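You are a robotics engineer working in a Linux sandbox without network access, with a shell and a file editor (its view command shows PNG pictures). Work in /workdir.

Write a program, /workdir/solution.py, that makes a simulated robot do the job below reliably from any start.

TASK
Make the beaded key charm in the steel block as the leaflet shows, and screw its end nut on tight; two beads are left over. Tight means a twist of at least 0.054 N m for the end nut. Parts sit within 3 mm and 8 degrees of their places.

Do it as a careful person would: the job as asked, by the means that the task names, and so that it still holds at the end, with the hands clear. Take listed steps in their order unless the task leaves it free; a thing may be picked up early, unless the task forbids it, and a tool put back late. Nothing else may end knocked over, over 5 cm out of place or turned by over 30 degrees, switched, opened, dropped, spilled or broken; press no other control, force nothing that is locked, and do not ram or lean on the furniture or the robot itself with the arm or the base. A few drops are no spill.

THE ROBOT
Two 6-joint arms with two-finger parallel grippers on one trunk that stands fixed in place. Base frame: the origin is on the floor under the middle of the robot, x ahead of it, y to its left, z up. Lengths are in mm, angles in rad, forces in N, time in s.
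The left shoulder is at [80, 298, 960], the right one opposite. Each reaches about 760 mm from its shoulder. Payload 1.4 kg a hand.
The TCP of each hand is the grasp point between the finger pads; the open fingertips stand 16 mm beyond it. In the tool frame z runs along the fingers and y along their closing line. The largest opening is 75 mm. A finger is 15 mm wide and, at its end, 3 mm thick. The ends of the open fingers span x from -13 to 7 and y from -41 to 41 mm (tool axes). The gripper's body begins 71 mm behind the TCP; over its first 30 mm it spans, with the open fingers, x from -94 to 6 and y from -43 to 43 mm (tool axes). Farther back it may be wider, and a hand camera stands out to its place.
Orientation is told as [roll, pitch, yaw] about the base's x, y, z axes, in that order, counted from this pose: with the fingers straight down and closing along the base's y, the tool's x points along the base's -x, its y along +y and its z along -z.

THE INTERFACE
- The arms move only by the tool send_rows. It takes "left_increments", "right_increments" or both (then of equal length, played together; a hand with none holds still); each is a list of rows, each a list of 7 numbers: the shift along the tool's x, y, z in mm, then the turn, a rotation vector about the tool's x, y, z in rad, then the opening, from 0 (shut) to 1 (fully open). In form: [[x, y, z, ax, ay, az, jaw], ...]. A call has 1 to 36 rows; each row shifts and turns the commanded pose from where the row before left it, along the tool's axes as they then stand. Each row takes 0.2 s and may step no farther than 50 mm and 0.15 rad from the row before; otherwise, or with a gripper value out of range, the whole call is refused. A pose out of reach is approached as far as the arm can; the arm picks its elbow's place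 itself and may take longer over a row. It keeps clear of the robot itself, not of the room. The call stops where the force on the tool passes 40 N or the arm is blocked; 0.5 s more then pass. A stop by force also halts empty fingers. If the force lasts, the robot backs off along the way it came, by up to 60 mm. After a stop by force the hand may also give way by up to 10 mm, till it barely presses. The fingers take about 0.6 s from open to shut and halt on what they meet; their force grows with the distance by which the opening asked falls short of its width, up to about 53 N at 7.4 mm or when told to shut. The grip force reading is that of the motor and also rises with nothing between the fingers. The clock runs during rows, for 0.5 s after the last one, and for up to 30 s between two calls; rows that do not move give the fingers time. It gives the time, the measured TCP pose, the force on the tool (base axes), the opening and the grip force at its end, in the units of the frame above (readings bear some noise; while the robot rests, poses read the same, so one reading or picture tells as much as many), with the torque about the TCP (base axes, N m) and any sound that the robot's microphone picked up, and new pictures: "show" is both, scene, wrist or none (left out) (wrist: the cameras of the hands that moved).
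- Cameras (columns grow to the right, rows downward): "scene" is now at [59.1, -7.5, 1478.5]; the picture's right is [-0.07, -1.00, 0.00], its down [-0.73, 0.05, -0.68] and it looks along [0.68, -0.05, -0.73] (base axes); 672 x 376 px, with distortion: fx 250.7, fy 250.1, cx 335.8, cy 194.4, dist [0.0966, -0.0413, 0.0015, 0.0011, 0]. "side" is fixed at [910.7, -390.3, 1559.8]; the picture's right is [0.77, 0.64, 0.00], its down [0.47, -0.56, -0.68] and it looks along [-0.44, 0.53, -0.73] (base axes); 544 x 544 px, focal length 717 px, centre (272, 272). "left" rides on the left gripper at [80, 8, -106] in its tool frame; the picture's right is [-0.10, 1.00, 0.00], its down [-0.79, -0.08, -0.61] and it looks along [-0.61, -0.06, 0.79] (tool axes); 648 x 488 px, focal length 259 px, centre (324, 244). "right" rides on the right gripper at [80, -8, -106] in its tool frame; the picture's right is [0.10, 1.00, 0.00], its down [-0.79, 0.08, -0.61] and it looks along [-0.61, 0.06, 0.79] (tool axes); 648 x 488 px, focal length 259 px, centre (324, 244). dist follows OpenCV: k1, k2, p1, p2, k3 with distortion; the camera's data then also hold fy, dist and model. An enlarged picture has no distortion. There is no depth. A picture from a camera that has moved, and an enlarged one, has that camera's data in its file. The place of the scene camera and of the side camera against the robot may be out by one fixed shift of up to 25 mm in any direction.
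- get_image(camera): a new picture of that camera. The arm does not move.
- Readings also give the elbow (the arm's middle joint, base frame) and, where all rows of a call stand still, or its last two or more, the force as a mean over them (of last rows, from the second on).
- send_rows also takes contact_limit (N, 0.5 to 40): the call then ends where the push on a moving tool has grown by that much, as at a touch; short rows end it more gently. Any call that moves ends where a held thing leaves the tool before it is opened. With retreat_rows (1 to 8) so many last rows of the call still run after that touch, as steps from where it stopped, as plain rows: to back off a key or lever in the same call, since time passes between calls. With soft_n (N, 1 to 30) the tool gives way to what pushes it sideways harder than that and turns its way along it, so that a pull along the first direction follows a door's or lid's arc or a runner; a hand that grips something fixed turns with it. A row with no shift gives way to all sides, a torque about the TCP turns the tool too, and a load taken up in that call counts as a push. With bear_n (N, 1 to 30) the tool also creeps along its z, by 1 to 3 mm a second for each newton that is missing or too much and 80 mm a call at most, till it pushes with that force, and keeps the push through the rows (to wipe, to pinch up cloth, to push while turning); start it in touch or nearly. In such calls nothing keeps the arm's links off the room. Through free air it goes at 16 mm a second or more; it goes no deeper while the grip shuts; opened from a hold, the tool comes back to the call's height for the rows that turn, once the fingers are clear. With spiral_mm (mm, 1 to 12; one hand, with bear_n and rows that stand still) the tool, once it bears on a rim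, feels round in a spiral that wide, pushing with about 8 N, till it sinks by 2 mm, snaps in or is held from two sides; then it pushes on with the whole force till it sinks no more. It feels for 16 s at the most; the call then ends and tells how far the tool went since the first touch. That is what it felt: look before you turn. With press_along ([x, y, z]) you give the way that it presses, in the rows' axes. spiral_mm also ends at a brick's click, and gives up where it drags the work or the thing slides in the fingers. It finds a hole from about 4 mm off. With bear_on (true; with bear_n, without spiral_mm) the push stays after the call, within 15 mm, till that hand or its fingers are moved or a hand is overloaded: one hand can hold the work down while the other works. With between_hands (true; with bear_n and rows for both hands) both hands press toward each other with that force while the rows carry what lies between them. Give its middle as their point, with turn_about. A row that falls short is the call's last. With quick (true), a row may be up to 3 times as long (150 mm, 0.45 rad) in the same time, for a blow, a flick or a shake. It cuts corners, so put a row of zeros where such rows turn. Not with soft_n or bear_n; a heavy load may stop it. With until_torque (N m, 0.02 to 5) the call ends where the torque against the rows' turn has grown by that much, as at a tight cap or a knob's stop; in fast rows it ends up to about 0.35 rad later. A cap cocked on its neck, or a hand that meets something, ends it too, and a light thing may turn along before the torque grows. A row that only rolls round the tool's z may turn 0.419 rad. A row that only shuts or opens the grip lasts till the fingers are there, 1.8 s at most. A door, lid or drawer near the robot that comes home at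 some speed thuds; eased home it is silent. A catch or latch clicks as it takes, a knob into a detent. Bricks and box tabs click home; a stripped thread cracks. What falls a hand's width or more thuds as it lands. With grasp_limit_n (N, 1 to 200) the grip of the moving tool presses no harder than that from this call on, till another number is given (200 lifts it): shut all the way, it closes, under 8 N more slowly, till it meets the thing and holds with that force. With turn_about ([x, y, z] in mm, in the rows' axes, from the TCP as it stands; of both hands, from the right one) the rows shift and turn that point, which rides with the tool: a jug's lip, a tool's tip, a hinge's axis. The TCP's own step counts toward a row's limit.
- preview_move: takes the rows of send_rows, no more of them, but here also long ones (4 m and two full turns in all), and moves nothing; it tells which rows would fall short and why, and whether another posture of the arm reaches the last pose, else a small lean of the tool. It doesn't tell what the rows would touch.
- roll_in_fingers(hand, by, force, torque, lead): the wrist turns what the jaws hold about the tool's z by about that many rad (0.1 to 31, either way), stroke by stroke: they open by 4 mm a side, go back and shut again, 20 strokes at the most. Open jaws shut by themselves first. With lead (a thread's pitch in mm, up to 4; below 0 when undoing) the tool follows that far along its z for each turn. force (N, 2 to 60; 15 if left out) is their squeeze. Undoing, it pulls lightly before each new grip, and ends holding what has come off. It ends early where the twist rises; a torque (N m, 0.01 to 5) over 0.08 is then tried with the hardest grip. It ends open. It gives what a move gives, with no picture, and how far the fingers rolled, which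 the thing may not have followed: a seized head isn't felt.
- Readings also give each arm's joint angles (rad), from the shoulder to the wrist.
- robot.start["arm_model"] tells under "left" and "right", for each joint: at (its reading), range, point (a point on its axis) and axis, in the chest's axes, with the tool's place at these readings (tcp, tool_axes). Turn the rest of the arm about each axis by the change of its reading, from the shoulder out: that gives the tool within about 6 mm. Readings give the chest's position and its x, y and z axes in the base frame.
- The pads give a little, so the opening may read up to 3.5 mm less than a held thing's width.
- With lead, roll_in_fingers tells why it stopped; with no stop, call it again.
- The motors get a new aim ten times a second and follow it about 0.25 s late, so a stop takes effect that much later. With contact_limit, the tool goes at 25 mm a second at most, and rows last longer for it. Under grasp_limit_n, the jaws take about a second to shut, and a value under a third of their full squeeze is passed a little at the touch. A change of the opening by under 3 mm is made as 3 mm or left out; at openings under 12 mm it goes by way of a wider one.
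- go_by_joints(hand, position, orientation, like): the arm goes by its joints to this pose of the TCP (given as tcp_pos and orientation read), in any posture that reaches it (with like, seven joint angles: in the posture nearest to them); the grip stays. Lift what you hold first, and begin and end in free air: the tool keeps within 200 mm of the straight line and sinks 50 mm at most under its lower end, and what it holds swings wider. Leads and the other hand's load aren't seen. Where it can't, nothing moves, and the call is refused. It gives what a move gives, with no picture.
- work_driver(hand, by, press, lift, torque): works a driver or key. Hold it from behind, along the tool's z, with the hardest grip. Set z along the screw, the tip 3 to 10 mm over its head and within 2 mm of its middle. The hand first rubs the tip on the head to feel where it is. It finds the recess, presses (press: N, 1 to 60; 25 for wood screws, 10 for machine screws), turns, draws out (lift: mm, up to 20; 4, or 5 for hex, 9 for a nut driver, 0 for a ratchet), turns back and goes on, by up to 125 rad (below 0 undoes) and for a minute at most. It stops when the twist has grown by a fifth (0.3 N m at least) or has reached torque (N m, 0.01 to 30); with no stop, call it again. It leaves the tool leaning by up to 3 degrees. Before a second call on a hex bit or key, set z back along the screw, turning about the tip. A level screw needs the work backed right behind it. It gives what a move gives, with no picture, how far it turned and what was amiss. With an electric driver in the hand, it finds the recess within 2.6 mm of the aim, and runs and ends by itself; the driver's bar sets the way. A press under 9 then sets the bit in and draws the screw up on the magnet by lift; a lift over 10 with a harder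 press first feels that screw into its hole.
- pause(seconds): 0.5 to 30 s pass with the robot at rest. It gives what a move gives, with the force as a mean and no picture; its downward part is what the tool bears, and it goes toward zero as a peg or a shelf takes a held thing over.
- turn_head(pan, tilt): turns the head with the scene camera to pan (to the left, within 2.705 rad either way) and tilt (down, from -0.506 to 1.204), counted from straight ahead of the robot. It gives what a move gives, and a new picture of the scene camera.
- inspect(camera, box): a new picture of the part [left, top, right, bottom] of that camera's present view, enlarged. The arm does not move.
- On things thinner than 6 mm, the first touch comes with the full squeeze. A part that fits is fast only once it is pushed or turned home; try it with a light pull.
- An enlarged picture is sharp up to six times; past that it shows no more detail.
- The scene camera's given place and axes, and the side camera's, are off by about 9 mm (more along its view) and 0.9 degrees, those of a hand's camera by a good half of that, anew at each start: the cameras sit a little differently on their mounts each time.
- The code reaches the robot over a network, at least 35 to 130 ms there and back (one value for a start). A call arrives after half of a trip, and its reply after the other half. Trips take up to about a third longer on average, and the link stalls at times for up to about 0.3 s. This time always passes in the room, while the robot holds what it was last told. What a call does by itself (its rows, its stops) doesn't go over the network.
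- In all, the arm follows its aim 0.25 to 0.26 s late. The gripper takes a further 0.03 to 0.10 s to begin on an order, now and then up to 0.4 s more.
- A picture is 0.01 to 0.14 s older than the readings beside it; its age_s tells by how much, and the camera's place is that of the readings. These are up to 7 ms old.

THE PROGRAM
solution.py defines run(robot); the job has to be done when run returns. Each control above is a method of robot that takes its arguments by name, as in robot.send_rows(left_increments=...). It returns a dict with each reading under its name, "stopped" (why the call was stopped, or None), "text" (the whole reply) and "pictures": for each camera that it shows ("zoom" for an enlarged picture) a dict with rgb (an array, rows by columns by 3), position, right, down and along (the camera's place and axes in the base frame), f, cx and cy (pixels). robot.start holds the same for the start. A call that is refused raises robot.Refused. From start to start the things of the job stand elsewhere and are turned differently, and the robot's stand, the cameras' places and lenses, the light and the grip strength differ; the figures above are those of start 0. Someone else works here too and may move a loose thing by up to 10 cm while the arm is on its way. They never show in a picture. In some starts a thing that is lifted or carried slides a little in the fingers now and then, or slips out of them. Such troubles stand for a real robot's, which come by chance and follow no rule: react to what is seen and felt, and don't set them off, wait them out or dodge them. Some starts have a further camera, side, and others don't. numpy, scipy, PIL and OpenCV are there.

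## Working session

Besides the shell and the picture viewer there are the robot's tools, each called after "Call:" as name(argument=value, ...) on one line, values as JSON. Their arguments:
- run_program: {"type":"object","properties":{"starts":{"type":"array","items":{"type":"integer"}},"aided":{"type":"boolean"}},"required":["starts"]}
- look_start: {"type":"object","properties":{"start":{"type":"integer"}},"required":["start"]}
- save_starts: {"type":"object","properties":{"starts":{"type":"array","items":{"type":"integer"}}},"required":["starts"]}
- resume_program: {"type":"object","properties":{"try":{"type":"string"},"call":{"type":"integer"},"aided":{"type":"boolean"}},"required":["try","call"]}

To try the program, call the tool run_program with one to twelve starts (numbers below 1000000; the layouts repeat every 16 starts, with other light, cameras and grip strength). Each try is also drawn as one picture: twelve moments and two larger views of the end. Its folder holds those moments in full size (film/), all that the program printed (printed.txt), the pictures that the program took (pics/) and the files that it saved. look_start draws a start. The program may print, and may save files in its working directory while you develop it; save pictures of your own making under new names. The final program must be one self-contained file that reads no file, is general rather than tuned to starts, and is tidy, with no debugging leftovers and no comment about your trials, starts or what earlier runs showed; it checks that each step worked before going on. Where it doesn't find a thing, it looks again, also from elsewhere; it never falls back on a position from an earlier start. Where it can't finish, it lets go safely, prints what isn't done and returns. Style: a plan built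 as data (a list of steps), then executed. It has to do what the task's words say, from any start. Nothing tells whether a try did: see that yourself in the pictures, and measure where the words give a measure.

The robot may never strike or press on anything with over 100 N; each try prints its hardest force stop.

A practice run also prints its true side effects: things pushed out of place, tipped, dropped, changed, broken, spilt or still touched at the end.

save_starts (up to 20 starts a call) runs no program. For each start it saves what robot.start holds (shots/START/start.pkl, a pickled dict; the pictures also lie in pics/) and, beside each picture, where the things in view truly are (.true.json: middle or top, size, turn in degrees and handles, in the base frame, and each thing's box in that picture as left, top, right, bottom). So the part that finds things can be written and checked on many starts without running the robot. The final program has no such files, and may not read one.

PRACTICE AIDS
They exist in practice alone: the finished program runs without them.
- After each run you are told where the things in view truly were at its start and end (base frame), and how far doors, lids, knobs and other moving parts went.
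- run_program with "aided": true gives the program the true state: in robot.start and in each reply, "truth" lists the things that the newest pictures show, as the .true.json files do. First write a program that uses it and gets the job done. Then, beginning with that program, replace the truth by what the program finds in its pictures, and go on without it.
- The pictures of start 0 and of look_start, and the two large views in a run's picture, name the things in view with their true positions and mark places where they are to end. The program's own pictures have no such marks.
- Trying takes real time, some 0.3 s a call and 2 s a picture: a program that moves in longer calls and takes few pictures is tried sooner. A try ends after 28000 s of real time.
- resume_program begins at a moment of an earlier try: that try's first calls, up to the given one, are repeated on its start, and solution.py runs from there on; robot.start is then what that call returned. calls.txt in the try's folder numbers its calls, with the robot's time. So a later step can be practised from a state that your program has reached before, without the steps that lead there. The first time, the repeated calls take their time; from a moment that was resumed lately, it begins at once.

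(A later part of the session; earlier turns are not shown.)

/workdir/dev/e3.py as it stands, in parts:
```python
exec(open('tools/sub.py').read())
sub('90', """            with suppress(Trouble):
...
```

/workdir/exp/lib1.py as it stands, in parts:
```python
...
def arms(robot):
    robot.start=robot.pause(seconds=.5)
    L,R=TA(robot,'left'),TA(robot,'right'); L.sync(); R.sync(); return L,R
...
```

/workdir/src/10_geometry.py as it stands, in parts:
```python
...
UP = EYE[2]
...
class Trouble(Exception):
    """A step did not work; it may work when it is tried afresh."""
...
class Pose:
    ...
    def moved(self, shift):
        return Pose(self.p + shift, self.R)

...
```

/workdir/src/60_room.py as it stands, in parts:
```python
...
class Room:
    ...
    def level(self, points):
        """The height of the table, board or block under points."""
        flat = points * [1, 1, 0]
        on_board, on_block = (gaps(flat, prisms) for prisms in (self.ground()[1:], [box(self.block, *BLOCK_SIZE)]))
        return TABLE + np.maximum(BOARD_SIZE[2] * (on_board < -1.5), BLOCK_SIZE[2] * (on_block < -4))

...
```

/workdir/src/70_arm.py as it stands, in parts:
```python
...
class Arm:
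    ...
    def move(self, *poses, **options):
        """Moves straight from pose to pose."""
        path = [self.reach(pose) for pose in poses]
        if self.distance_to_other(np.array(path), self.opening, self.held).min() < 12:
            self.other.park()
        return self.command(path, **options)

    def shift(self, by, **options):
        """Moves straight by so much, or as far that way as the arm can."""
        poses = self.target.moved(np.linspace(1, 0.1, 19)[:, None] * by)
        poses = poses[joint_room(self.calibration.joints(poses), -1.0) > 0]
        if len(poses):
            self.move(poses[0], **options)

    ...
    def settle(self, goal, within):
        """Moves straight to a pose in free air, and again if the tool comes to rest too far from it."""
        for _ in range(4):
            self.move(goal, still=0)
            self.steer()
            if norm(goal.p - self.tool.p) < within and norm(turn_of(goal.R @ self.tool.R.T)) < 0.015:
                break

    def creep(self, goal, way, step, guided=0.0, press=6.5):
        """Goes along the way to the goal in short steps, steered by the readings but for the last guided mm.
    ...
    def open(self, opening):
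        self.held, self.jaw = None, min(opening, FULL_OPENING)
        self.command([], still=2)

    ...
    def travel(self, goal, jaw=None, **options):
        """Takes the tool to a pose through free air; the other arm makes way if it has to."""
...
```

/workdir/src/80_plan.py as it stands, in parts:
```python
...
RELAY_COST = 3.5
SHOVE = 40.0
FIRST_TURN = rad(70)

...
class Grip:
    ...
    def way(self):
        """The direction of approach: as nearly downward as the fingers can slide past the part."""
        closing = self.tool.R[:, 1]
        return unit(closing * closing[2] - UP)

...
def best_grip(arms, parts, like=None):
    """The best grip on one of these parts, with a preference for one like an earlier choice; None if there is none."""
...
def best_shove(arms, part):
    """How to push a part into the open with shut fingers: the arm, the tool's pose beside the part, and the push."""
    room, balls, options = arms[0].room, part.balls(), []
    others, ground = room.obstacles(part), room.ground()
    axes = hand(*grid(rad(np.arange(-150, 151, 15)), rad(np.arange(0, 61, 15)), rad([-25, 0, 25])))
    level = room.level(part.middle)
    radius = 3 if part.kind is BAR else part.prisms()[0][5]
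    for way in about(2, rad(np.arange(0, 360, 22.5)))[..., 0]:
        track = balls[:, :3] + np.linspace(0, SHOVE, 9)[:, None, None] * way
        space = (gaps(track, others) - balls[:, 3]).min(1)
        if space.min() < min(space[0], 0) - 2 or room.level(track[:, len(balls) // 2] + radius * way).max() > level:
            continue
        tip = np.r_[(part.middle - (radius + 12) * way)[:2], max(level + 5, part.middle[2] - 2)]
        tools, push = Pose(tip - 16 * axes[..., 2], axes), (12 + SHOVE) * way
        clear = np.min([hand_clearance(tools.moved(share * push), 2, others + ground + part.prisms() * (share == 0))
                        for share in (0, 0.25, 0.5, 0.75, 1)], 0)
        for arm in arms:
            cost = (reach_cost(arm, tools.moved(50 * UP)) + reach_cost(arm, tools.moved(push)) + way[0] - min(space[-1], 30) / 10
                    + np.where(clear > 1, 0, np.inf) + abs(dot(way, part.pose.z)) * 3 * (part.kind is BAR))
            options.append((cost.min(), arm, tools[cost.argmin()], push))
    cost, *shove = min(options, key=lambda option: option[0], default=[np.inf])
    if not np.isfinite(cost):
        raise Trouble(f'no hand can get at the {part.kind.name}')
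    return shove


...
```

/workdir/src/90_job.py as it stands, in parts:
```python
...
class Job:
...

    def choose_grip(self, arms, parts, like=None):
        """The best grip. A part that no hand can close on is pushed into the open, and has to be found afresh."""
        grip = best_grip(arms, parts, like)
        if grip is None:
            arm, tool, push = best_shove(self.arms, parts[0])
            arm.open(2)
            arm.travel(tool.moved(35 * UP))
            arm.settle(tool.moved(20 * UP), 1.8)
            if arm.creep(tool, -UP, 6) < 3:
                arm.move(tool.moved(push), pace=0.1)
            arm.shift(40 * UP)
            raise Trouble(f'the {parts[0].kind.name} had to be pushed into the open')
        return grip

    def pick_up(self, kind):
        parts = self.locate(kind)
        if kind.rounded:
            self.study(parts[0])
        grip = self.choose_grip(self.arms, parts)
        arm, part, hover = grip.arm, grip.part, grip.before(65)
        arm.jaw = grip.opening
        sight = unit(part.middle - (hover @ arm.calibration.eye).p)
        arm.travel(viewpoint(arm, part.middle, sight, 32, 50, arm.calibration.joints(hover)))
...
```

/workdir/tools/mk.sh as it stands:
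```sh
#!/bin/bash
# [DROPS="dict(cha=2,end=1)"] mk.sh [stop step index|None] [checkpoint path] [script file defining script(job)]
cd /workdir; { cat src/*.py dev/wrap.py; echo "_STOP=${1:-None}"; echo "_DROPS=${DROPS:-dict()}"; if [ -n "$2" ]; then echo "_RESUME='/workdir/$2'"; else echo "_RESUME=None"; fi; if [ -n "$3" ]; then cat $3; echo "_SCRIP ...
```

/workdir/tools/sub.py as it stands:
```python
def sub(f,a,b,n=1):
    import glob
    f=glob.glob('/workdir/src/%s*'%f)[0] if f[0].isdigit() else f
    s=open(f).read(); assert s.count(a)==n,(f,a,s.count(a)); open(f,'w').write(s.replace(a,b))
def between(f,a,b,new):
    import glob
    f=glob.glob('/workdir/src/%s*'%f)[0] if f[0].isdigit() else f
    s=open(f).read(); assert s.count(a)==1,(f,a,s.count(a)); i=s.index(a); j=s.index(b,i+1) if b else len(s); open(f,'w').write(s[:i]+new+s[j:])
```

```bash
cd /workdir; cat > dev/e4.py <<'E'
exec(open('tools/sub.py').read())
between('90', "    def choose_grip(", "    def pick_up", '''    def shove(self, part):
        """Pushes a part into the open with shut fingers."""
        arm, tool, push = best_shove(self.arms, part)
        arm.open(2)
        arm.travel(tool.moved(35 * UP))
        arm.settle(tool.moved(20 * UP), 1.8)
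        if arm.creep(tool, -UP, 6) < 3:
            arm.move(tool.moved(push), pace=0.1)
        arm.shift(40 * UP)

    def choose_grip(self, arms, parts, like=None):
        """The best grip for these arms. A part that neither hand can close on is pushed away, to be found afresh."""
        grip = best_grip(arms, parts, like)
        if grip is None:
            if best_grip(self.arms, parts) is None:
                self.shove(parts[0])
            raise Trouble(f'the {parts[0].kind.name} could not be taken as it lay')
        return grip

''')
sub('80', """        if space.min() < min(space[0], 0) - 2 or room.level(track[:, len(balls) // 2] + radius * way).max() > level:
            continue
""", """        uphill = room.level(track[:, len(balls) // 2] + radius * way).max() > level
        if space.min() < min(space[0], 0) - 2 or uphill or way[0] < 0 and track[..., 0].min() < NEAREST:
            continue
""")
sub('80', "SHOVE = 40.0\n", "# How far a part is pushed when it has to be, and the least x to which it may be pushed.\nSHOVE, NEAREST = 40.0, 320.0\n")
E
python dev/e4.py; tools/mk.sh None runs/033_start75/cp_527.pkl
```

```text
(no output)
```

Call:
resume_program(try="033_start75", call=527, aided=true)

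```text
start 75: the program ran to its end; ended at 1142 s after 176 calls; force stops 0; side effects: none; picture: runs/037_start75/film.png
truly, at the start (base frame, mm): charm bar middle [577.0, -22.0, 810.0], turned -90.0 degrees; brass spacer bead middle [531.0, 315.0, 751.0], turned 45.0 degrees; round birch bead middle [463.0, 341.0, 755.0], turned -171.0 degrees; teal faceted bead middle [505.0, 24.0, 750.0], turned -150.0 degrees; white disc bead middle [506.0, 221.0, 750.0], turned 136.0 degrees; round red bead middle [549.0, 408.0, 748.0], turned -2.0 degrees; walnut barrel bead middle [464.0, 385.0, 750.0], turned -43.0 degrees; brass spacer bead middle [491.0, -100.0, 751.0], turned -64.0 degrees; end nut middle [527.0, -110.0, 753.0], turned 161.0 degrees; bead board middle [525.0, 302.0, 743.0], turned -87.0 degrees; round blue bead middle [564.0, 251.0, 754.0], turned -87.0 degrees; slotted steel block middle [562.0, 118.0, 754.0], turned -90.0 degrees; yellow faceted bead middle [512.0, -64.0, 753.0], turned -90.0 degrees; bar board middle [542.0, -62.0, 748.0], turned -90.0 degrees
truly, at the end (base frame, mm): charm bar middle [562.0, 118.0, 817.0], turned 88.0 degrees; brass spacer bead middle [562.0, 118.0, 867.0], turned -27.0 degrees; round birch bead middle [562.0, 118.0, 790.0], turned 126.0 degrees; teal faceted bead middle [562.0, 118.0, 807.0], turned 150.0 degrees; white disc bead middle [562.0, 118.0, 821.0], turned 162.0 degrees; round red bead middle [562.0, 118.0, 835.0], turned -18.0 degrees; walnut barrel bead middle [562.0, 118.0, 852.0], turned 121.0 degrees; brass spacer bead middle [562.0, 118.0, 776.0], turned -99.0 degrees; end nut middle [562.0, 118.0, 881.0], turned -173.0 degrees; bead board middle [526.0, 302.0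, 743.0], turned -87.0 degrees
[703] left []
```

```bash
cd /workdir; cp -r src dev/src_038; tools/mk.sh
```

```text
(no output)
```

Call:
run_program(starts=[204,205,206,207,208,209,210,211,212,213,214,215])

```text
start 204: the program ran to its end; ended at 844 s after 575 calls; force stops 0; side effects: none; picture: runs/038_start204/film.png
truly, at the start (base frame, mm): charm bar middle [527.0, -72.0, 810.0], turned -90.0 degrees; brass spacer bead middle [543.0, 230.0, 751.0], turned -128.0 degrees; round birch bead middle [469.0, 240.0, 755.0], turned -81.0 degrees; teal faceted bead middle [409.0, -96.0, 750.0], turned -84.0 degrees; white disc bead middle [487.0, 167.0, 749.0], turned -48.0 degrees; round red bead middle [585.0, 300.0, 748.0], turned 165.0 degrees; walnut barrel bead middle [487.0, 336.0, 750.0], turned 161.0 degrees; brass spacer bead middle [417.0, -173.0, 748.0], turned 93.0 degrees; end nut middle [572.0, -196.0, 747.0], turned -70.0 degrees; bead board middle [492.0, 248.0, 743.0], turned -90.0 degrees; round blue bead middle [528.0, 196.0, 754.0], turned -90.0 degrees; slotted steel block middle [512.0, 68.0, 754.0], turned -90.0 degrees; yellow faceted bead middle [462.0, -114.0, 753.0], turned -90.0 degrees; bar board middle [492.0, -112.0, 748.0], turned -90.0 degrees; leaflet middle [740.0, 119.0, 873.0], turned -81.0 degrees
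truly, at the end (base frame, mm): charm bar middle [512.0, 68.0, 817.0], turned -92.0 degrees; brass spacer bead middle [512.0, 68.0, 776.0], turned -116.0 degrees; round birch bead middle [512.0, 68.0, 790.0], turned -64.0 degrees; teal faceted bead middle [512.0, 68.0, 807.0], turned -100.0 degrees; white disc bead middle [512.0, 68.0, 821.0], turned -33.0 degrees; round red bead middle [512.0, 68.0, 835.0], turned 83.0 degrees; walnut barrel bead middle [512.0, 68.0, 852.0], turned -178.0 degrees; brass spacer bead middle [512.0, 68.0, 867.0], turned 143.0 degrees; end nut middle [512.0, 68.0, 881.0], turned -119.0 degrees; bead board middle [492.0, 248.0, 743.0], turned -90.0 degrees; yellow faceted bead middle [462.0, -112.0, 753.0], turned -91.0 degrees; round blue bead middle [528.0, 196.0, 754.0], turned -90.0 degrees
[103] thread the round birch bead: the round birch bead is not where it was seen
[380] start the end nut: the right arm cannot reach there
[575] The charm is made and its nut is tight.

start 205: the program ran to its end; ended at 714 s after 464 calls; force stops 0; side effects: none; picture: runs/038_start205/film.png
truly, at the start (base frame, mm): charm bar middle [477.0, -22.0, 810.0], turned -90.0 degrees; brass spacer bead middle [520.0, 330.0, 751.0], turned -72.0 degrees; round birch bead middle [459.0, 312.0, 755.0], turned -112.0 degrees; teal faceted bead middle [387.0, 9.0, 754.0], turned -91.0 degrees; white disc bead middle [440.0, 221.0, 750.0], turned -152.0 degrees; round red bead middle [534.0, 416.0, 748.0], turned 45.0 degrees; walnut barrel bead middle [405.0, 396.0, 748.0], turned 174.0 degrees; brass spacer bead middle [396.0, -151.0, 745.0], turned 172.0 degrees; end nut middle [514.0, -142.0, 747.0], turned 154.0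 degrees; bead board middle [457.0, 301.0, 743.0], turned -92.0 degrees; yellow faceted bead middle [412.0, -64.0, 753.0], turned -90.0 degrees; bar board middle [442.0, -62.0, 748.0], turned -90.0 degrees; round blue bead middle [492.0, 248.0, 754.0], turned -92.0 degrees
truly, at the end (base frame, mm): charm bar middle [462.0, 118.0, 817.0], turned -92.0 degrees; brass spacer bead middle [462.0, 118.0, 867.0], turned -65.0 degrees; round birch bead middle [462.0, 117.0, 790.0], turned 176.0 degrees; teal faceted bead middle [463.0, 117.0, 807.0], turned -55.0 degrees; white disc bead middle [462.0, 118.0, 821.0], turned -123.0 degrees; round red bead middle [462.0, 118.0, 835.0], turned -26.0 degrees; walnut barrel bead middle [462.0, 118.0, 852.0], turned -4.0 degrees; brass spacer bead middle [462.0, 117.0, 776.0], turned 147.0 degrees; end nut middle [462.0, 118.0, 881.0], turned -85.0 degrees; bead board middle [457.0, 301.0, 743.0], turned -92.0 degrees; round blue bead middle [492.0, 248.0, 754.0], turned -92.0 degrees; yellow faceted bead middle [411.0, -64.0, 753.0], turned -90.0 degrees; bar board middle [441.0, -62.0, 748.0], turned -89.0 degrees
[464] The charm is made and its nut is tight.

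start 206: the program ran to its end; ended at 788 s after 528 calls; force stops 0; side effects: none; picture: runs/038_start206/film.png
truly, at the start (base frame, mm): charm bar middle [593.0, -121.0, 810.0], turned -95.0 degrees; brass spacer bead middle [559.0, 206.0, 751.0], turned -89.0 degrees; round birch bead middle [469.0, 183.0, 755.0], turned 18.0 degrees; teal faceted bead middle [505.0, -60.0, 750.0], turned 162.0 degrees; white disc bead middle [515.0, 155.0, 751.0], turned 68.0 degrees; round red bead middle [569.0, 313.0, 748.0], turned -110.0 degrees; walnut barrel bead middle [492.0, 257.0, 756.0], turned -89.0 degrees; brass spacer bead middle [521.0, -207.0, 751.0], turned -95.0 degrees; end nut middle [559.0, -233.0, 753.0], turned 160.0 degrees; yellow faceted bead middle [525.0, -158.0, 753.0], turned -95.0 degrees
truly, at the end (base frame, mm): charm bar middle [562.0, 18.0, 817.0], turned -89.0 degrees; brass spacer bead middle [562.0, 18.0, 867.0], turned -61.0 degrees; round birch bead middle [561.0, 18.0, 790.0], turned -53.0 degrees; teal faceted bead middle [562.0, 19.0, 807.0], turned -86.0 degrees; white disc bead middle [561.0, 18.0, 821.0], turned -58.0 degrees; round red bead middle [562.0, 19.0, 835.0], turned -173.0 degrees; walnut barrel bead middle [562.0, 18.0, 852.0], turned -64.0 degrees; brass spacer bead middle [562.0, 18.0, 776.0], turned -124.0 degrees; end nut middle [562.0, 18.0, 881.0], turned -70.0 degrees; bead board middle [523.0, 205.0, 743.0], turned -89.0 degrees
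[210] thread the white disc bead: the fingers missed the white disc bead
[528] The charm is made and its nut is tight.

start 207: the program ran to its end; ended at 803 s after 521 calls; force stops 0; side effects: none; picture: runs/038_start207/film.png
truly, at the start (base frame, mm): charm bar middle [505.0, -169.0, 810.0], turned -92.0 degrees; brass spacer bead middle [452.0, 143.0, 751.0], turned 166.0 degrees; round birch bead middle [409.0, 130.0, 755.0], turned 74.0 degrees; teal faceted bead middle [366.0, -172.0, 748.0], turned 11.0 degrees; white disc bead middle [432.0, 81.0, 751.0], turned 135.0 degrees; round red bead middle [548.0, 245.0, 748.0], turned -33.0 degrees; walnut barrel bead middle [412.0, 200.0, 756.0], turned -90.0 degrees; brass spacer bead middle [436.0, -258.0, 751.0], turned -92.0 degrees; end nut middle [374.0, -280.0, 747.0], turned 166.0 degrees; yellow faceted bead middle [438.0, -208.0, 753.0], turned -92.0 degrees; slotted steel block middle [462.0, -32.0, 754.0], turned -90.0 degrees; bar board middle [468.0, -207.0, 748.0], turned -92.0 degrees; round blue bead middle [478.0, 96.0, 754.0], turned -90.0 degrees; bead board middle [442.0, 148.0, 743.0], turned -90.0 degrees; leaflet middle [696.0, -57.0, 873.0], turned -104.0 degrees
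truly, at the end (base frame, mm): charm bar middle [462.0, -32.0, 817.0], turned -92.0 degrees; brass spacer bead middle [462.0, -32.0, 867.0], turned -152.0 degrees; round birch bead middle [462.0, -31.0, 790.0], turned 13.0 degrees; teal faceted bead middle [461.0, -32.0, 807.0], turned -69.0 degrees; white disc bead middle [462.0, -32.0, 821.0], turned 167.0 degrees; round red bead middle [461.0, -32.0, 835.0], turned -102.0 degrees; walnut barrel bead middle [462.0, -32.0, 852.0], turned -60.0 degrees; brass spacer bead middle [462.0, -32.0, 776.0], turned -108.0 degrees; end nut middle [462.0, -32.0, 881.0], turned -5.0 degrees; yellow faceted bead middle [438.0, -208.0, 753.0], turned -92.0 degrees; bar board middle [468.0, -207.0, 748.0], turned -92.0 degrees; bead board middle [443.0, 148.0, 743.0], turned -90.0 degrees
[165] thread the teal faceted bead: the hands do not agree on the place for the teal faceted bead
[521] The charm is made and its nut is tight.

start 208: the program ran to its end; ended at 749 s after 470 calls; force stops 0; side effects: none; picture: runs/038_start208/film.png
truly, at the start (base frame, mm): charm bar middle [527.0, -72.0, 810.0], turned -90.0 degrees; brass spacer bead middle [572.0, 245.0, 745.0], turned -70.0 degrees; round birch bead middle [424.0, 258.0, 755.0], turned -161.0 degrees; teal faceted bead middle [459.0, -79.0, 754.0], turned 12.0 degrees; white disc bead middle [484.0, 171.0, 751.0], turned 65.0 degrees; round red bead middle [590.0, 339.0, 748.0], turned 45.0 degrees; walnut barrel bead middle [449.0, 294.0, 756.0], turned -85.0 degrees; brass spacer bead middle [504.0, -184.0, 751.0], turned -23.0 degrees; end nut middle [527.0, -29.0, 747.0], turned 108.0 degrees; bead board middle [484.0, 245.0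, 743.0], turned -85.0 degrees; round blue bead middle [524.0, 196.0, 754.0], turned -85.0 degrees; slotted steel block middle [512.0, 68.0, 754.0], turned -90.0 degrees; yellow faceted bead middle [462.0, -114.0, 753.0], turned -90.0 degrees; bar board middle [492.0, -112.0, 748.0], turned -90.0 degrees
truly, at the end (base frame, mm): charm bar middle [512.0, 68.0, 817.0], turned -92.0 degrees; brass spacer bead middle [512.0, 68.0, 867.0], turned -62.0 degrees; round birch bead middle [512.0, 67.0, 790.0], turned 110.0 degrees; teal faceted bead middle [512.0, 68.0, 807.0], turned -33.0 degrees; white disc bead middle [512.0, 68.0, 821.0], turned 75.0 degrees; round red bead middle [512.0, 68.0, 835.0], turned -12.0 degrees; walnut barrel bead middle [512.0, 68.0, 852.0], turned -61.0 degrees; brass spacer bead middle [512.0, 68.0, 776.0], turned -44.0 degrees; end nut middle [512.0, 68.0, 881.0], turned 88.0 degrees; bead board middle [484.0, 245.0, 743.0], turned -85.0 degrees; yellow faceted bead middle [462.0, -114.0, 753.0], turned -90.0 degrees; round blue bead middle [524.0, 196.0, 754.0], turned -85.0 degrees
[470] The charm is made and its nut is tight.

start 209: the program ran to its end; ended at 854 s after 581 calls; force stops 0; side effects: none; picture: runs/038_start209/film.png
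truly, at the start (base frame, mm): charm bar middle [581.0, -176.0, 810.0], turned -95.0 degrees; brass spacer bead middle [605.0, 148.0, 751.0], turned -98.0 degrees; round birch bead middle [556.0, 187.0, 755.0], turned 19.0 degrees; teal faceted bead middle [517.0, -158.0, 754.0], turned -95.0 degrees; white disc bead middle [506.0, 135.0, 750.0], turned -143.0 degrees; round red bead middle [616.0, 203.0, 754.0], turned -13.0 degrees; walnut barrel bead middle [468.0, 233.0, 750.0], turned -50.0 degrees; brass spacer bead middle [508.0, -262.0, 751.0], turned -95.0 degrees; end nut middle [552.0, -281.0, 753.0], turned 150.0 degrees; yellow faceted bead middle [512.0, -212.0, 753.0], turned -95.0 degrees; bar board middle [542.0, -213.0, 748.0], turned -95.0 degrees
truly, at the end (base frame, mm): charm bar middle [562.0, -32.0, 817.0], turned -91.0 degrees; brass spacer bead middle [562.0, -32.0, 867.0], turned -89.0 degrees; round birch bead middle [562.0, -32.0, 790.0], turned -40.0 degrees; teal faceted bead middle [562.0, -32.0, 807.0], turned -125.0 degrees; white disc bead middle [562.0, -32.0, 821.0], turned 140.0 degrees; round red bead middle [562.0, -32.0, 835.0], turned -64.0 degrees; walnut barrel bead middle [562.0, -32.0, 852.0], turned -15.0 degrees; brass spacer bead middle [562.0, -32.0, 776.0], turned -112.0 degrees; end nut middle [562.0, -32.0, 881.0], turned -142.0 degrees; yellow faceted bead middle [512.0, -212.0, 753.0], turned -94.0 degrees
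[390] start the end nut: the end nut has slipped from the fingers
[581] The charm is made and its nut is tight.

start 210: the program ran to its end; ended at 872 s after 551 calls; force stops 0; side effects: none; picture: runs/038_start210/film.png
truly, at the start (base frame, mm): charm bar middle [574.0, -121.0, 810.0], turned -93.0 degrees; brass spacer bead middle [564.0, 202.0, 751.0], turned 44.0 degrees; round birch bead middle [468.0, 222.0, 755.0], turned -80.0 degrees; teal faceted bead middle [460.0, -133.0, 750.0], turned 18.0 degrees; white disc bead middle [507.0, 171.0, 751.0], turned -135.0 degrees; round red bead middle [596.0, 263.0, 748.0], turned 94.0 degrees; walnut barrel bead middle [472.0, 251.0, 756.0], turned -81.0 degrees; brass spacer bead middle [489.0, -238.0, 748.0], turned -36.0 degrees; end nut middle [547.0, -260.0, 747.0], turned -8.0 degrees; yellow faceted bead middle [507.0, -160.0, 753.0], turned -93.0 degrees; bead board middle [509.0, 204.0, 743.0], turned -81.0 degrees; bar board middle [537.0, -160.0, 748.0], turned -93.0 degrees
truly, at the end (base frame, mm): charm bar middle [562.0, 18.0, 817.0], turned -92.0 degrees; brass spacer bead middle [562.0, 18.0, 776.0], turned 50.0 degrees; round birch bead middle [562.0, 18.0, 790.0], turned -102.0 degrees; teal faceted bead middle [562.0, 18.0, 807.0], turned -105.0 degrees; white disc bead middle [562.0, 18.0, 821.0], turned -122.0 degrees; round red bead middle [562.0, 17.0, 835.0], turned 8.0 degrees; walnut barrel bead middle [562.0, 17.0, 852.0], turned -136.0 degrees; brass spacer bead middle [562.0, 17.0, 867.0], turned -159.0 degrees; end nut middle [562.0, 18.0, 881.0], turned 177.0 degrees; bead board middle [509.0, 204.0, 743.0], turned -81.0 degrees
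[109] thread the round birch bead: the round birch bead is not where it was seen
[551] The charm is made and its nut is tight.

start 211: the program ran to its end; ended at 749 s after 491 calls; force stops 0; side effects: none; picture: runs/038_start211/film.png
truly, at the start (base frame, mm): charm bar middle [477.0, -172.0, 810.0], turned -90.0 degrees; brass spacer bead middle [467.0, 157.0, 751.0], turned -163.0 degrees; round birch bead middle [362.0, 172.0, 749.0], turned 108.0 degrees; teal faceted bead middle [361.0, -179.0, 748.0], turned 47.0 degrees; white disc bead middle [400.0, 66.0, 749.0], turned -178.0 degrees; round red bead middle [529.0, 234.0, 748.0], turned -146.0 degrees; walnut barrel bead middle [393.0, 246.0, 748.0], turned -178.0 degrees; brass spacer bead middle [378.0, -258.0, 751.0], turned 113.0 degrees; end nut middle [472.0, -311.0, 747.0], turned -70.0 degrees; yellow faceted bead middle [412.0, -214.0, 753.0], turned -90.0 degrees; slotted steel block middle [462.0, -32.0, 754.0], turned -90.0 degrees; bar board middle [442.0, -212.0, 748.0], turned -90.0 degrees; round blue bead middle [478.0, 96.0, 754.0], turned -90.0 degrees; bead board middle [442.0, 148.0, 743.0], turned -90.0 degrees; leaflet middle [664.0, -58.0, 873.0], turned -85.0 degrees
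truly, at the end (base frame, mm): charm bar middle [462.0, -32.0, 817.0], turned -92.0 degrees; brass spacer bead middle [462.0, -32.0, 867.0], turned -135.0 degrees; round birch bead middle [462.0, -32.0, 790.0], turned 43.0 degrees; teal faceted bead middle [462.0, -33.0, 807.0], turned 97.0 degrees; white disc bead middle [462.0, -33.0, 821.0], turned -167.0 degrees; round red bead middle [462.0, -32.0, 835.0], turned 124.0 degrees; walnut barrel bead middle [462.0, -32.0, 852.0], turned 19.0 degrees; brass spacer bead middle [461.0, -32.0, 776.0], turned 79.0 degrees; end nut middle [462.0, -32.0, 881.0], turned 171.0 degrees; yellow faceted bead middle [411.0, -215.0, 753.0], turned -90.0 degrees; bar board middle [441.0, -213.0, 748.0], turned -90.0 degrees; bead board middle [442.0, 148.0, 743.0], turned -90.0 degrees
[491] The charm is made and its nut is tight.

start 212: the program ran to its end; ended at 802 s after 521 calls; force stops 0; side effects: none; picture: runs/038_start212/film.png
truly, at the start (base frame, mm): charm bar middle [477.0, -122.0, 810.0], turned -90.0 degrees; brass spacer bead middle [516.0, 182.0, 745.0], turned 172.0 degrees; round birch bead middle [423.0, 179.0, 755.0], turned -106.0 degrees; teal faceted bead middle [398.0, -120.0, 754.0], turned 43.0 degrees; white disc bead middle [419.0, 111.0, 745.0], turned 126.0 degrees; round red bead middle [560.0, 282.0, 748.0], turned 59.0 degrees; walnut barrel bead middle [414.0, 241.0, 756.0], turned 95.0 degrees; brass spacer bead middle [368.0, -246.0, 745.0], turned 5.0 degrees; end nut middle [522.0, -168.0, 747.0], turned -87.0 degrees; bead board middle [429.0, 207.0, 743.0], turned -87.0 degrees; round blue bead middle [467.0, 157.0, 754.0], turned -87.0 degrees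; slotted steel block middle [462.0, 18.0, 754.0], turned -90.0 degrees; yellow faceted bead middle [412.0, -164.0, 753.0], turned -90.0 degrees; bar board middle [442.0, -162.0, 748.0], turned -90.0 degrees
truly, at the end (base frame, mm): charm bar middle [462.0, 18.0, 817.0], turned -92.0 degrees; brass spacer bead middle [462.0, 18.0, 867.0], turned 79.0 degrees; round birch bead middle [462.0, 17.0, 790.0], turned 179.0 degrees; teal faceted bead middle [462.0, 18.0, 807.0], turned 5.0 degrees; white disc bead middle [461.0, 18.0, 821.0], turned 162.0 degrees; round red bead middle [462.0, 18.0, 835.0], turned 0.0 degrees; walnut barrel bead middle [462.0, 18.0, 852.0], turned 103.0 degrees; brass spacer bead middle [462.0, 18.0, 776.0], turned 117.0 degrees; end nut middle [462.0, 18.0, 881.0], turned -7.0 degrees; bead board middle [429.0, 207.0, 743.0], turned -87.0 degrees; yellow faceted bead middle [411.0, -164.0, 753.0], turned -90.0 degrees; bar board middle [441.0, -162.0, 748.0], turned -90.0 degrees; round blue bead middle [467.0, 157.0, 754.0], turned -87.0 degrees
[78] thread the brass spacer bead: the fingers missed the brass spacer bead
[521] The charm is made and its nut is tight.

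start 213: the program ran to its end; ended at 749 s after 478 calls; force stops 0; side effects: none; picture: runs/038_start213/film.png
truly, at the start (base frame, mm): charm bar middle [527.0, -72.0, 810.0], turned -90.0 degrees; brass spacer bead middle [563.0, 250.0, 748.0], turned 119.0 degrees; round birch bead middle [509.0, 246.0, 755.0], turned 7.0 degrees; teal faceted bead middle [462.0, -60.0, 754.0], turned -90.0 degrees; white disc bead middle [458.0, 178.0, 751.0], turned -105.0 degrees; round red bead middle [562.0, 352.0, 748.0], turned 34.0 degrees; walnut barrel bead middle [485.0, 334.0, 750.0], turned 91.0 degrees; brass spacer bead middle [415.0, -149.0, 745.0], turned 95.0 degrees; end nut middle [410.0, -59.0, 747.0], turned 104.0 degrees; yellow faceted bead middle [462.0, -114.0, 753.0], turned -90.0 degrees; bar board middle [492.0, -112.0, 748.0], turned -90.0 degrees
truly, at the end (base frame, mm): charm bar middle [512.0, 68.0, 817.0], turned -92.0 degrees; brass spacer bead middle [512.0, 67.0, 867.0], turned 73.0 degrees; round birch bead middle [512.0, 68.0, 790.0], turned -44.0 degrees; teal faceted bead middle [512.0, 68.0, 807.0], turned -123.0 degrees; white disc bead middle [511.0, 67.0, 821.0], turned -89.0 degrees; round red bead middle [511.0, 67.0, 835.0], turned -17.0 degrees; walnut barrel bead middle [512.0, 67.0, 852.0], turned -51.0 degrees; brass spacer bead middle [511.0, 68.0, 776.0], turned 150.0 degrees; end nut middle [512.0, 68.0, 881.0], turned -107.0 degrees; bead board middle [492.0, 248.0, 743.0], turned -90.0 degrees; yellow faceted bead middle [461.0, -114.0, 753.0], turned -90.0 degrees; round blue bead middle [528.0, 196.0, 754.0], turned -90.0 degrees
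[478] The charm is made and its nut is tight.

start 214: the program ran to its end; ended at 833 s after 514 calls; force stops 0; side effects: none; picture: runs/038_start214/film.png
truly, at the start (base frame, mm): charm bar middle [541.0, -113.0, 810.0], turned -88.0 degrees; brass spacer bead middle [451.0, 202.0, 751.0], turned -79.0 degrees; round birch bead middle [417.0, 188.0, 755.0], turned -74.0 degrees; teal faceted bead middle [475.0, -70.0, 750.0], turned 116.0 degrees; white disc bead middle [423.0, 118.0, 751.0], turned -18.0 degrees; round red bead middle [616.0, 262.0, 748.0], turned -9.0 degrees; walnut barrel bead middle [418.0, 254.0, 756.0], turned -31.0 degrees; brass spacer bead middle [444.0, -234.0, 748.0], turned -58.0 degrees; end nut middle [547.0, -43.0, 747.0], turned 145.0 degrees; bead board middle [445.0, 197.0, 743.0], turned -74.0 degrees; round blue bead middle [494.0, 156.0, 754.0], turned -74.0 degrees; slotted steel block middle [512.0, 18.0, 754.0], turned -90.0 degrees; yellow faceted bead middle [477.0, -157.0, 753.0], turned -88.0 degrees; bar board middle [507.0, -154.0, 748.0], turned -88.0 degrees
truly, at the end (base frame, mm): charm bar middle [512.0, 18.0, 817.0], turned -92.0 degrees; brass spacer bead middle [512.0, 18.0, 776.0], turned -55.0 degrees; round birch bead middle [512.0, 18.0, 790.0], turned -149.0 degrees; teal faceted bead middle [512.0, 17.0, 807.0], turned 95.0 degrees; white disc bead middle [512.0, 17.0, 821.0], turned 15.0 degrees; round red bead middle [511.0, 18.0, 835.0], turned -4.0 degrees; walnut barrel bead middle [512.0, 17.0, 852.0], turned -43.0 degrees; brass spacer bead middle [512.0, 17.0, 867.0], turned 94.0 degrees; end nut middle [512.0, 18.0, 881.0], turned -48.0 degrees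; bead board middle [445.0, 197.0, 743.0], turned -74.0 degrees; yellow faceted bead middle [475.0, -159.0, 753.0], turned -88.0 degrees
[228] thread the round red bead: the fingers missed the round red bead
[514] The charm is made and its nut is tight.

start 215: the program ran to its end; ended at 742 s after 481 calls; force stops 0; side effects: none; picture: runs/038_start215/film.png
truly, at the start (base frame, mm): charm bar middle [527.0, -172.0, 810.0], turned -90.0 degrees; brass spacer bead middle [551.0, 156.0, 751.0], turned 48.0 degrees; round birch bead middle [490.0, 116.0, 755.0], turned -60.0 degrees; teal faceted bead middle [437.0, -124.0, 748.0], turned 52.0 degrees; white disc bead middle [472.0, 68.0, 750.0], turned 101.0 degrees; round red bead middle [575.0, 262.0, 748.0], turned 96.0 degrees; walnut barrel bead middle [485.0, 196.0, 756.0], turned 77.0 degrees; brass spacer bead middle [447.0, -296.0, 745.0], turned 19.0 degrees; end nut middle [496.0, -268.0, 753.0], turned -118.0 degrees; yellow faceted bead middle [462.0, -214.0, 753.0], turned -90.0 degrees; slotted steel block middle [512.0, -32.0, 754.0], turned -90.0 degrees; bar board middle [492.0, -212.0, 748.0], turned -90.0 degrees; round blue bead middle [528.0, 96.0, 754.0], turned -90.0 degrees; bead board middle [492.0, 148.0, 743.0], turned -90.0 degrees
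truly, at the end (base frame, mm): charm bar middle [512.0, -32.0, 817.0], turned -92.0 degrees; brass spacer bead middle [512.0, -32.0, 776.0], turned 73.0 degrees; round birch bead middle [512.0, -33.0, 790.0], turned -138.0 degrees; teal faceted bead middle [512.0, -33.0, 807.0], turned -20.0 degrees; white disc bead middle [512.0, -32.0, 821.0], turned 120.0 degrees; round red bead middle [512.0, -32.0, 835.0], turned -24.0 degrees; walnut barrel bead middle [512.0, -32.0, 852.0], turned 12.0 degrees; brass spacer bead middle [512.0, -31.0, 867.0], turned 88.0 degrees; end nut middle [512.0, -32.0, 881.0], turned 24.0 degrees; yellow faceted bead middle [461.0, -215.0, 753.0], turned -90.0 degrees; bar board middle [491.0, -213.0, 748.0], turned -90.0 degrees
[481] The charm is made and its nut is tight.
```

```bash
cd /workdir && wc -l src/*.py && ls runs | tail -5
```

```text
   214 src/10_geometry.py
   343 src/20_vision.py
   132 src/30_things.py
   175 src/40_survey.py
    86 src/50_calibration.py
   207 src/60_room.py
   325 src/70_arm.py
   298 src/80_plan.py
   516 src/90_job.py
    58 src/95_run.py
  2354 total
038_start211
038_start212
038_start213
038_start214
038_start215
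```

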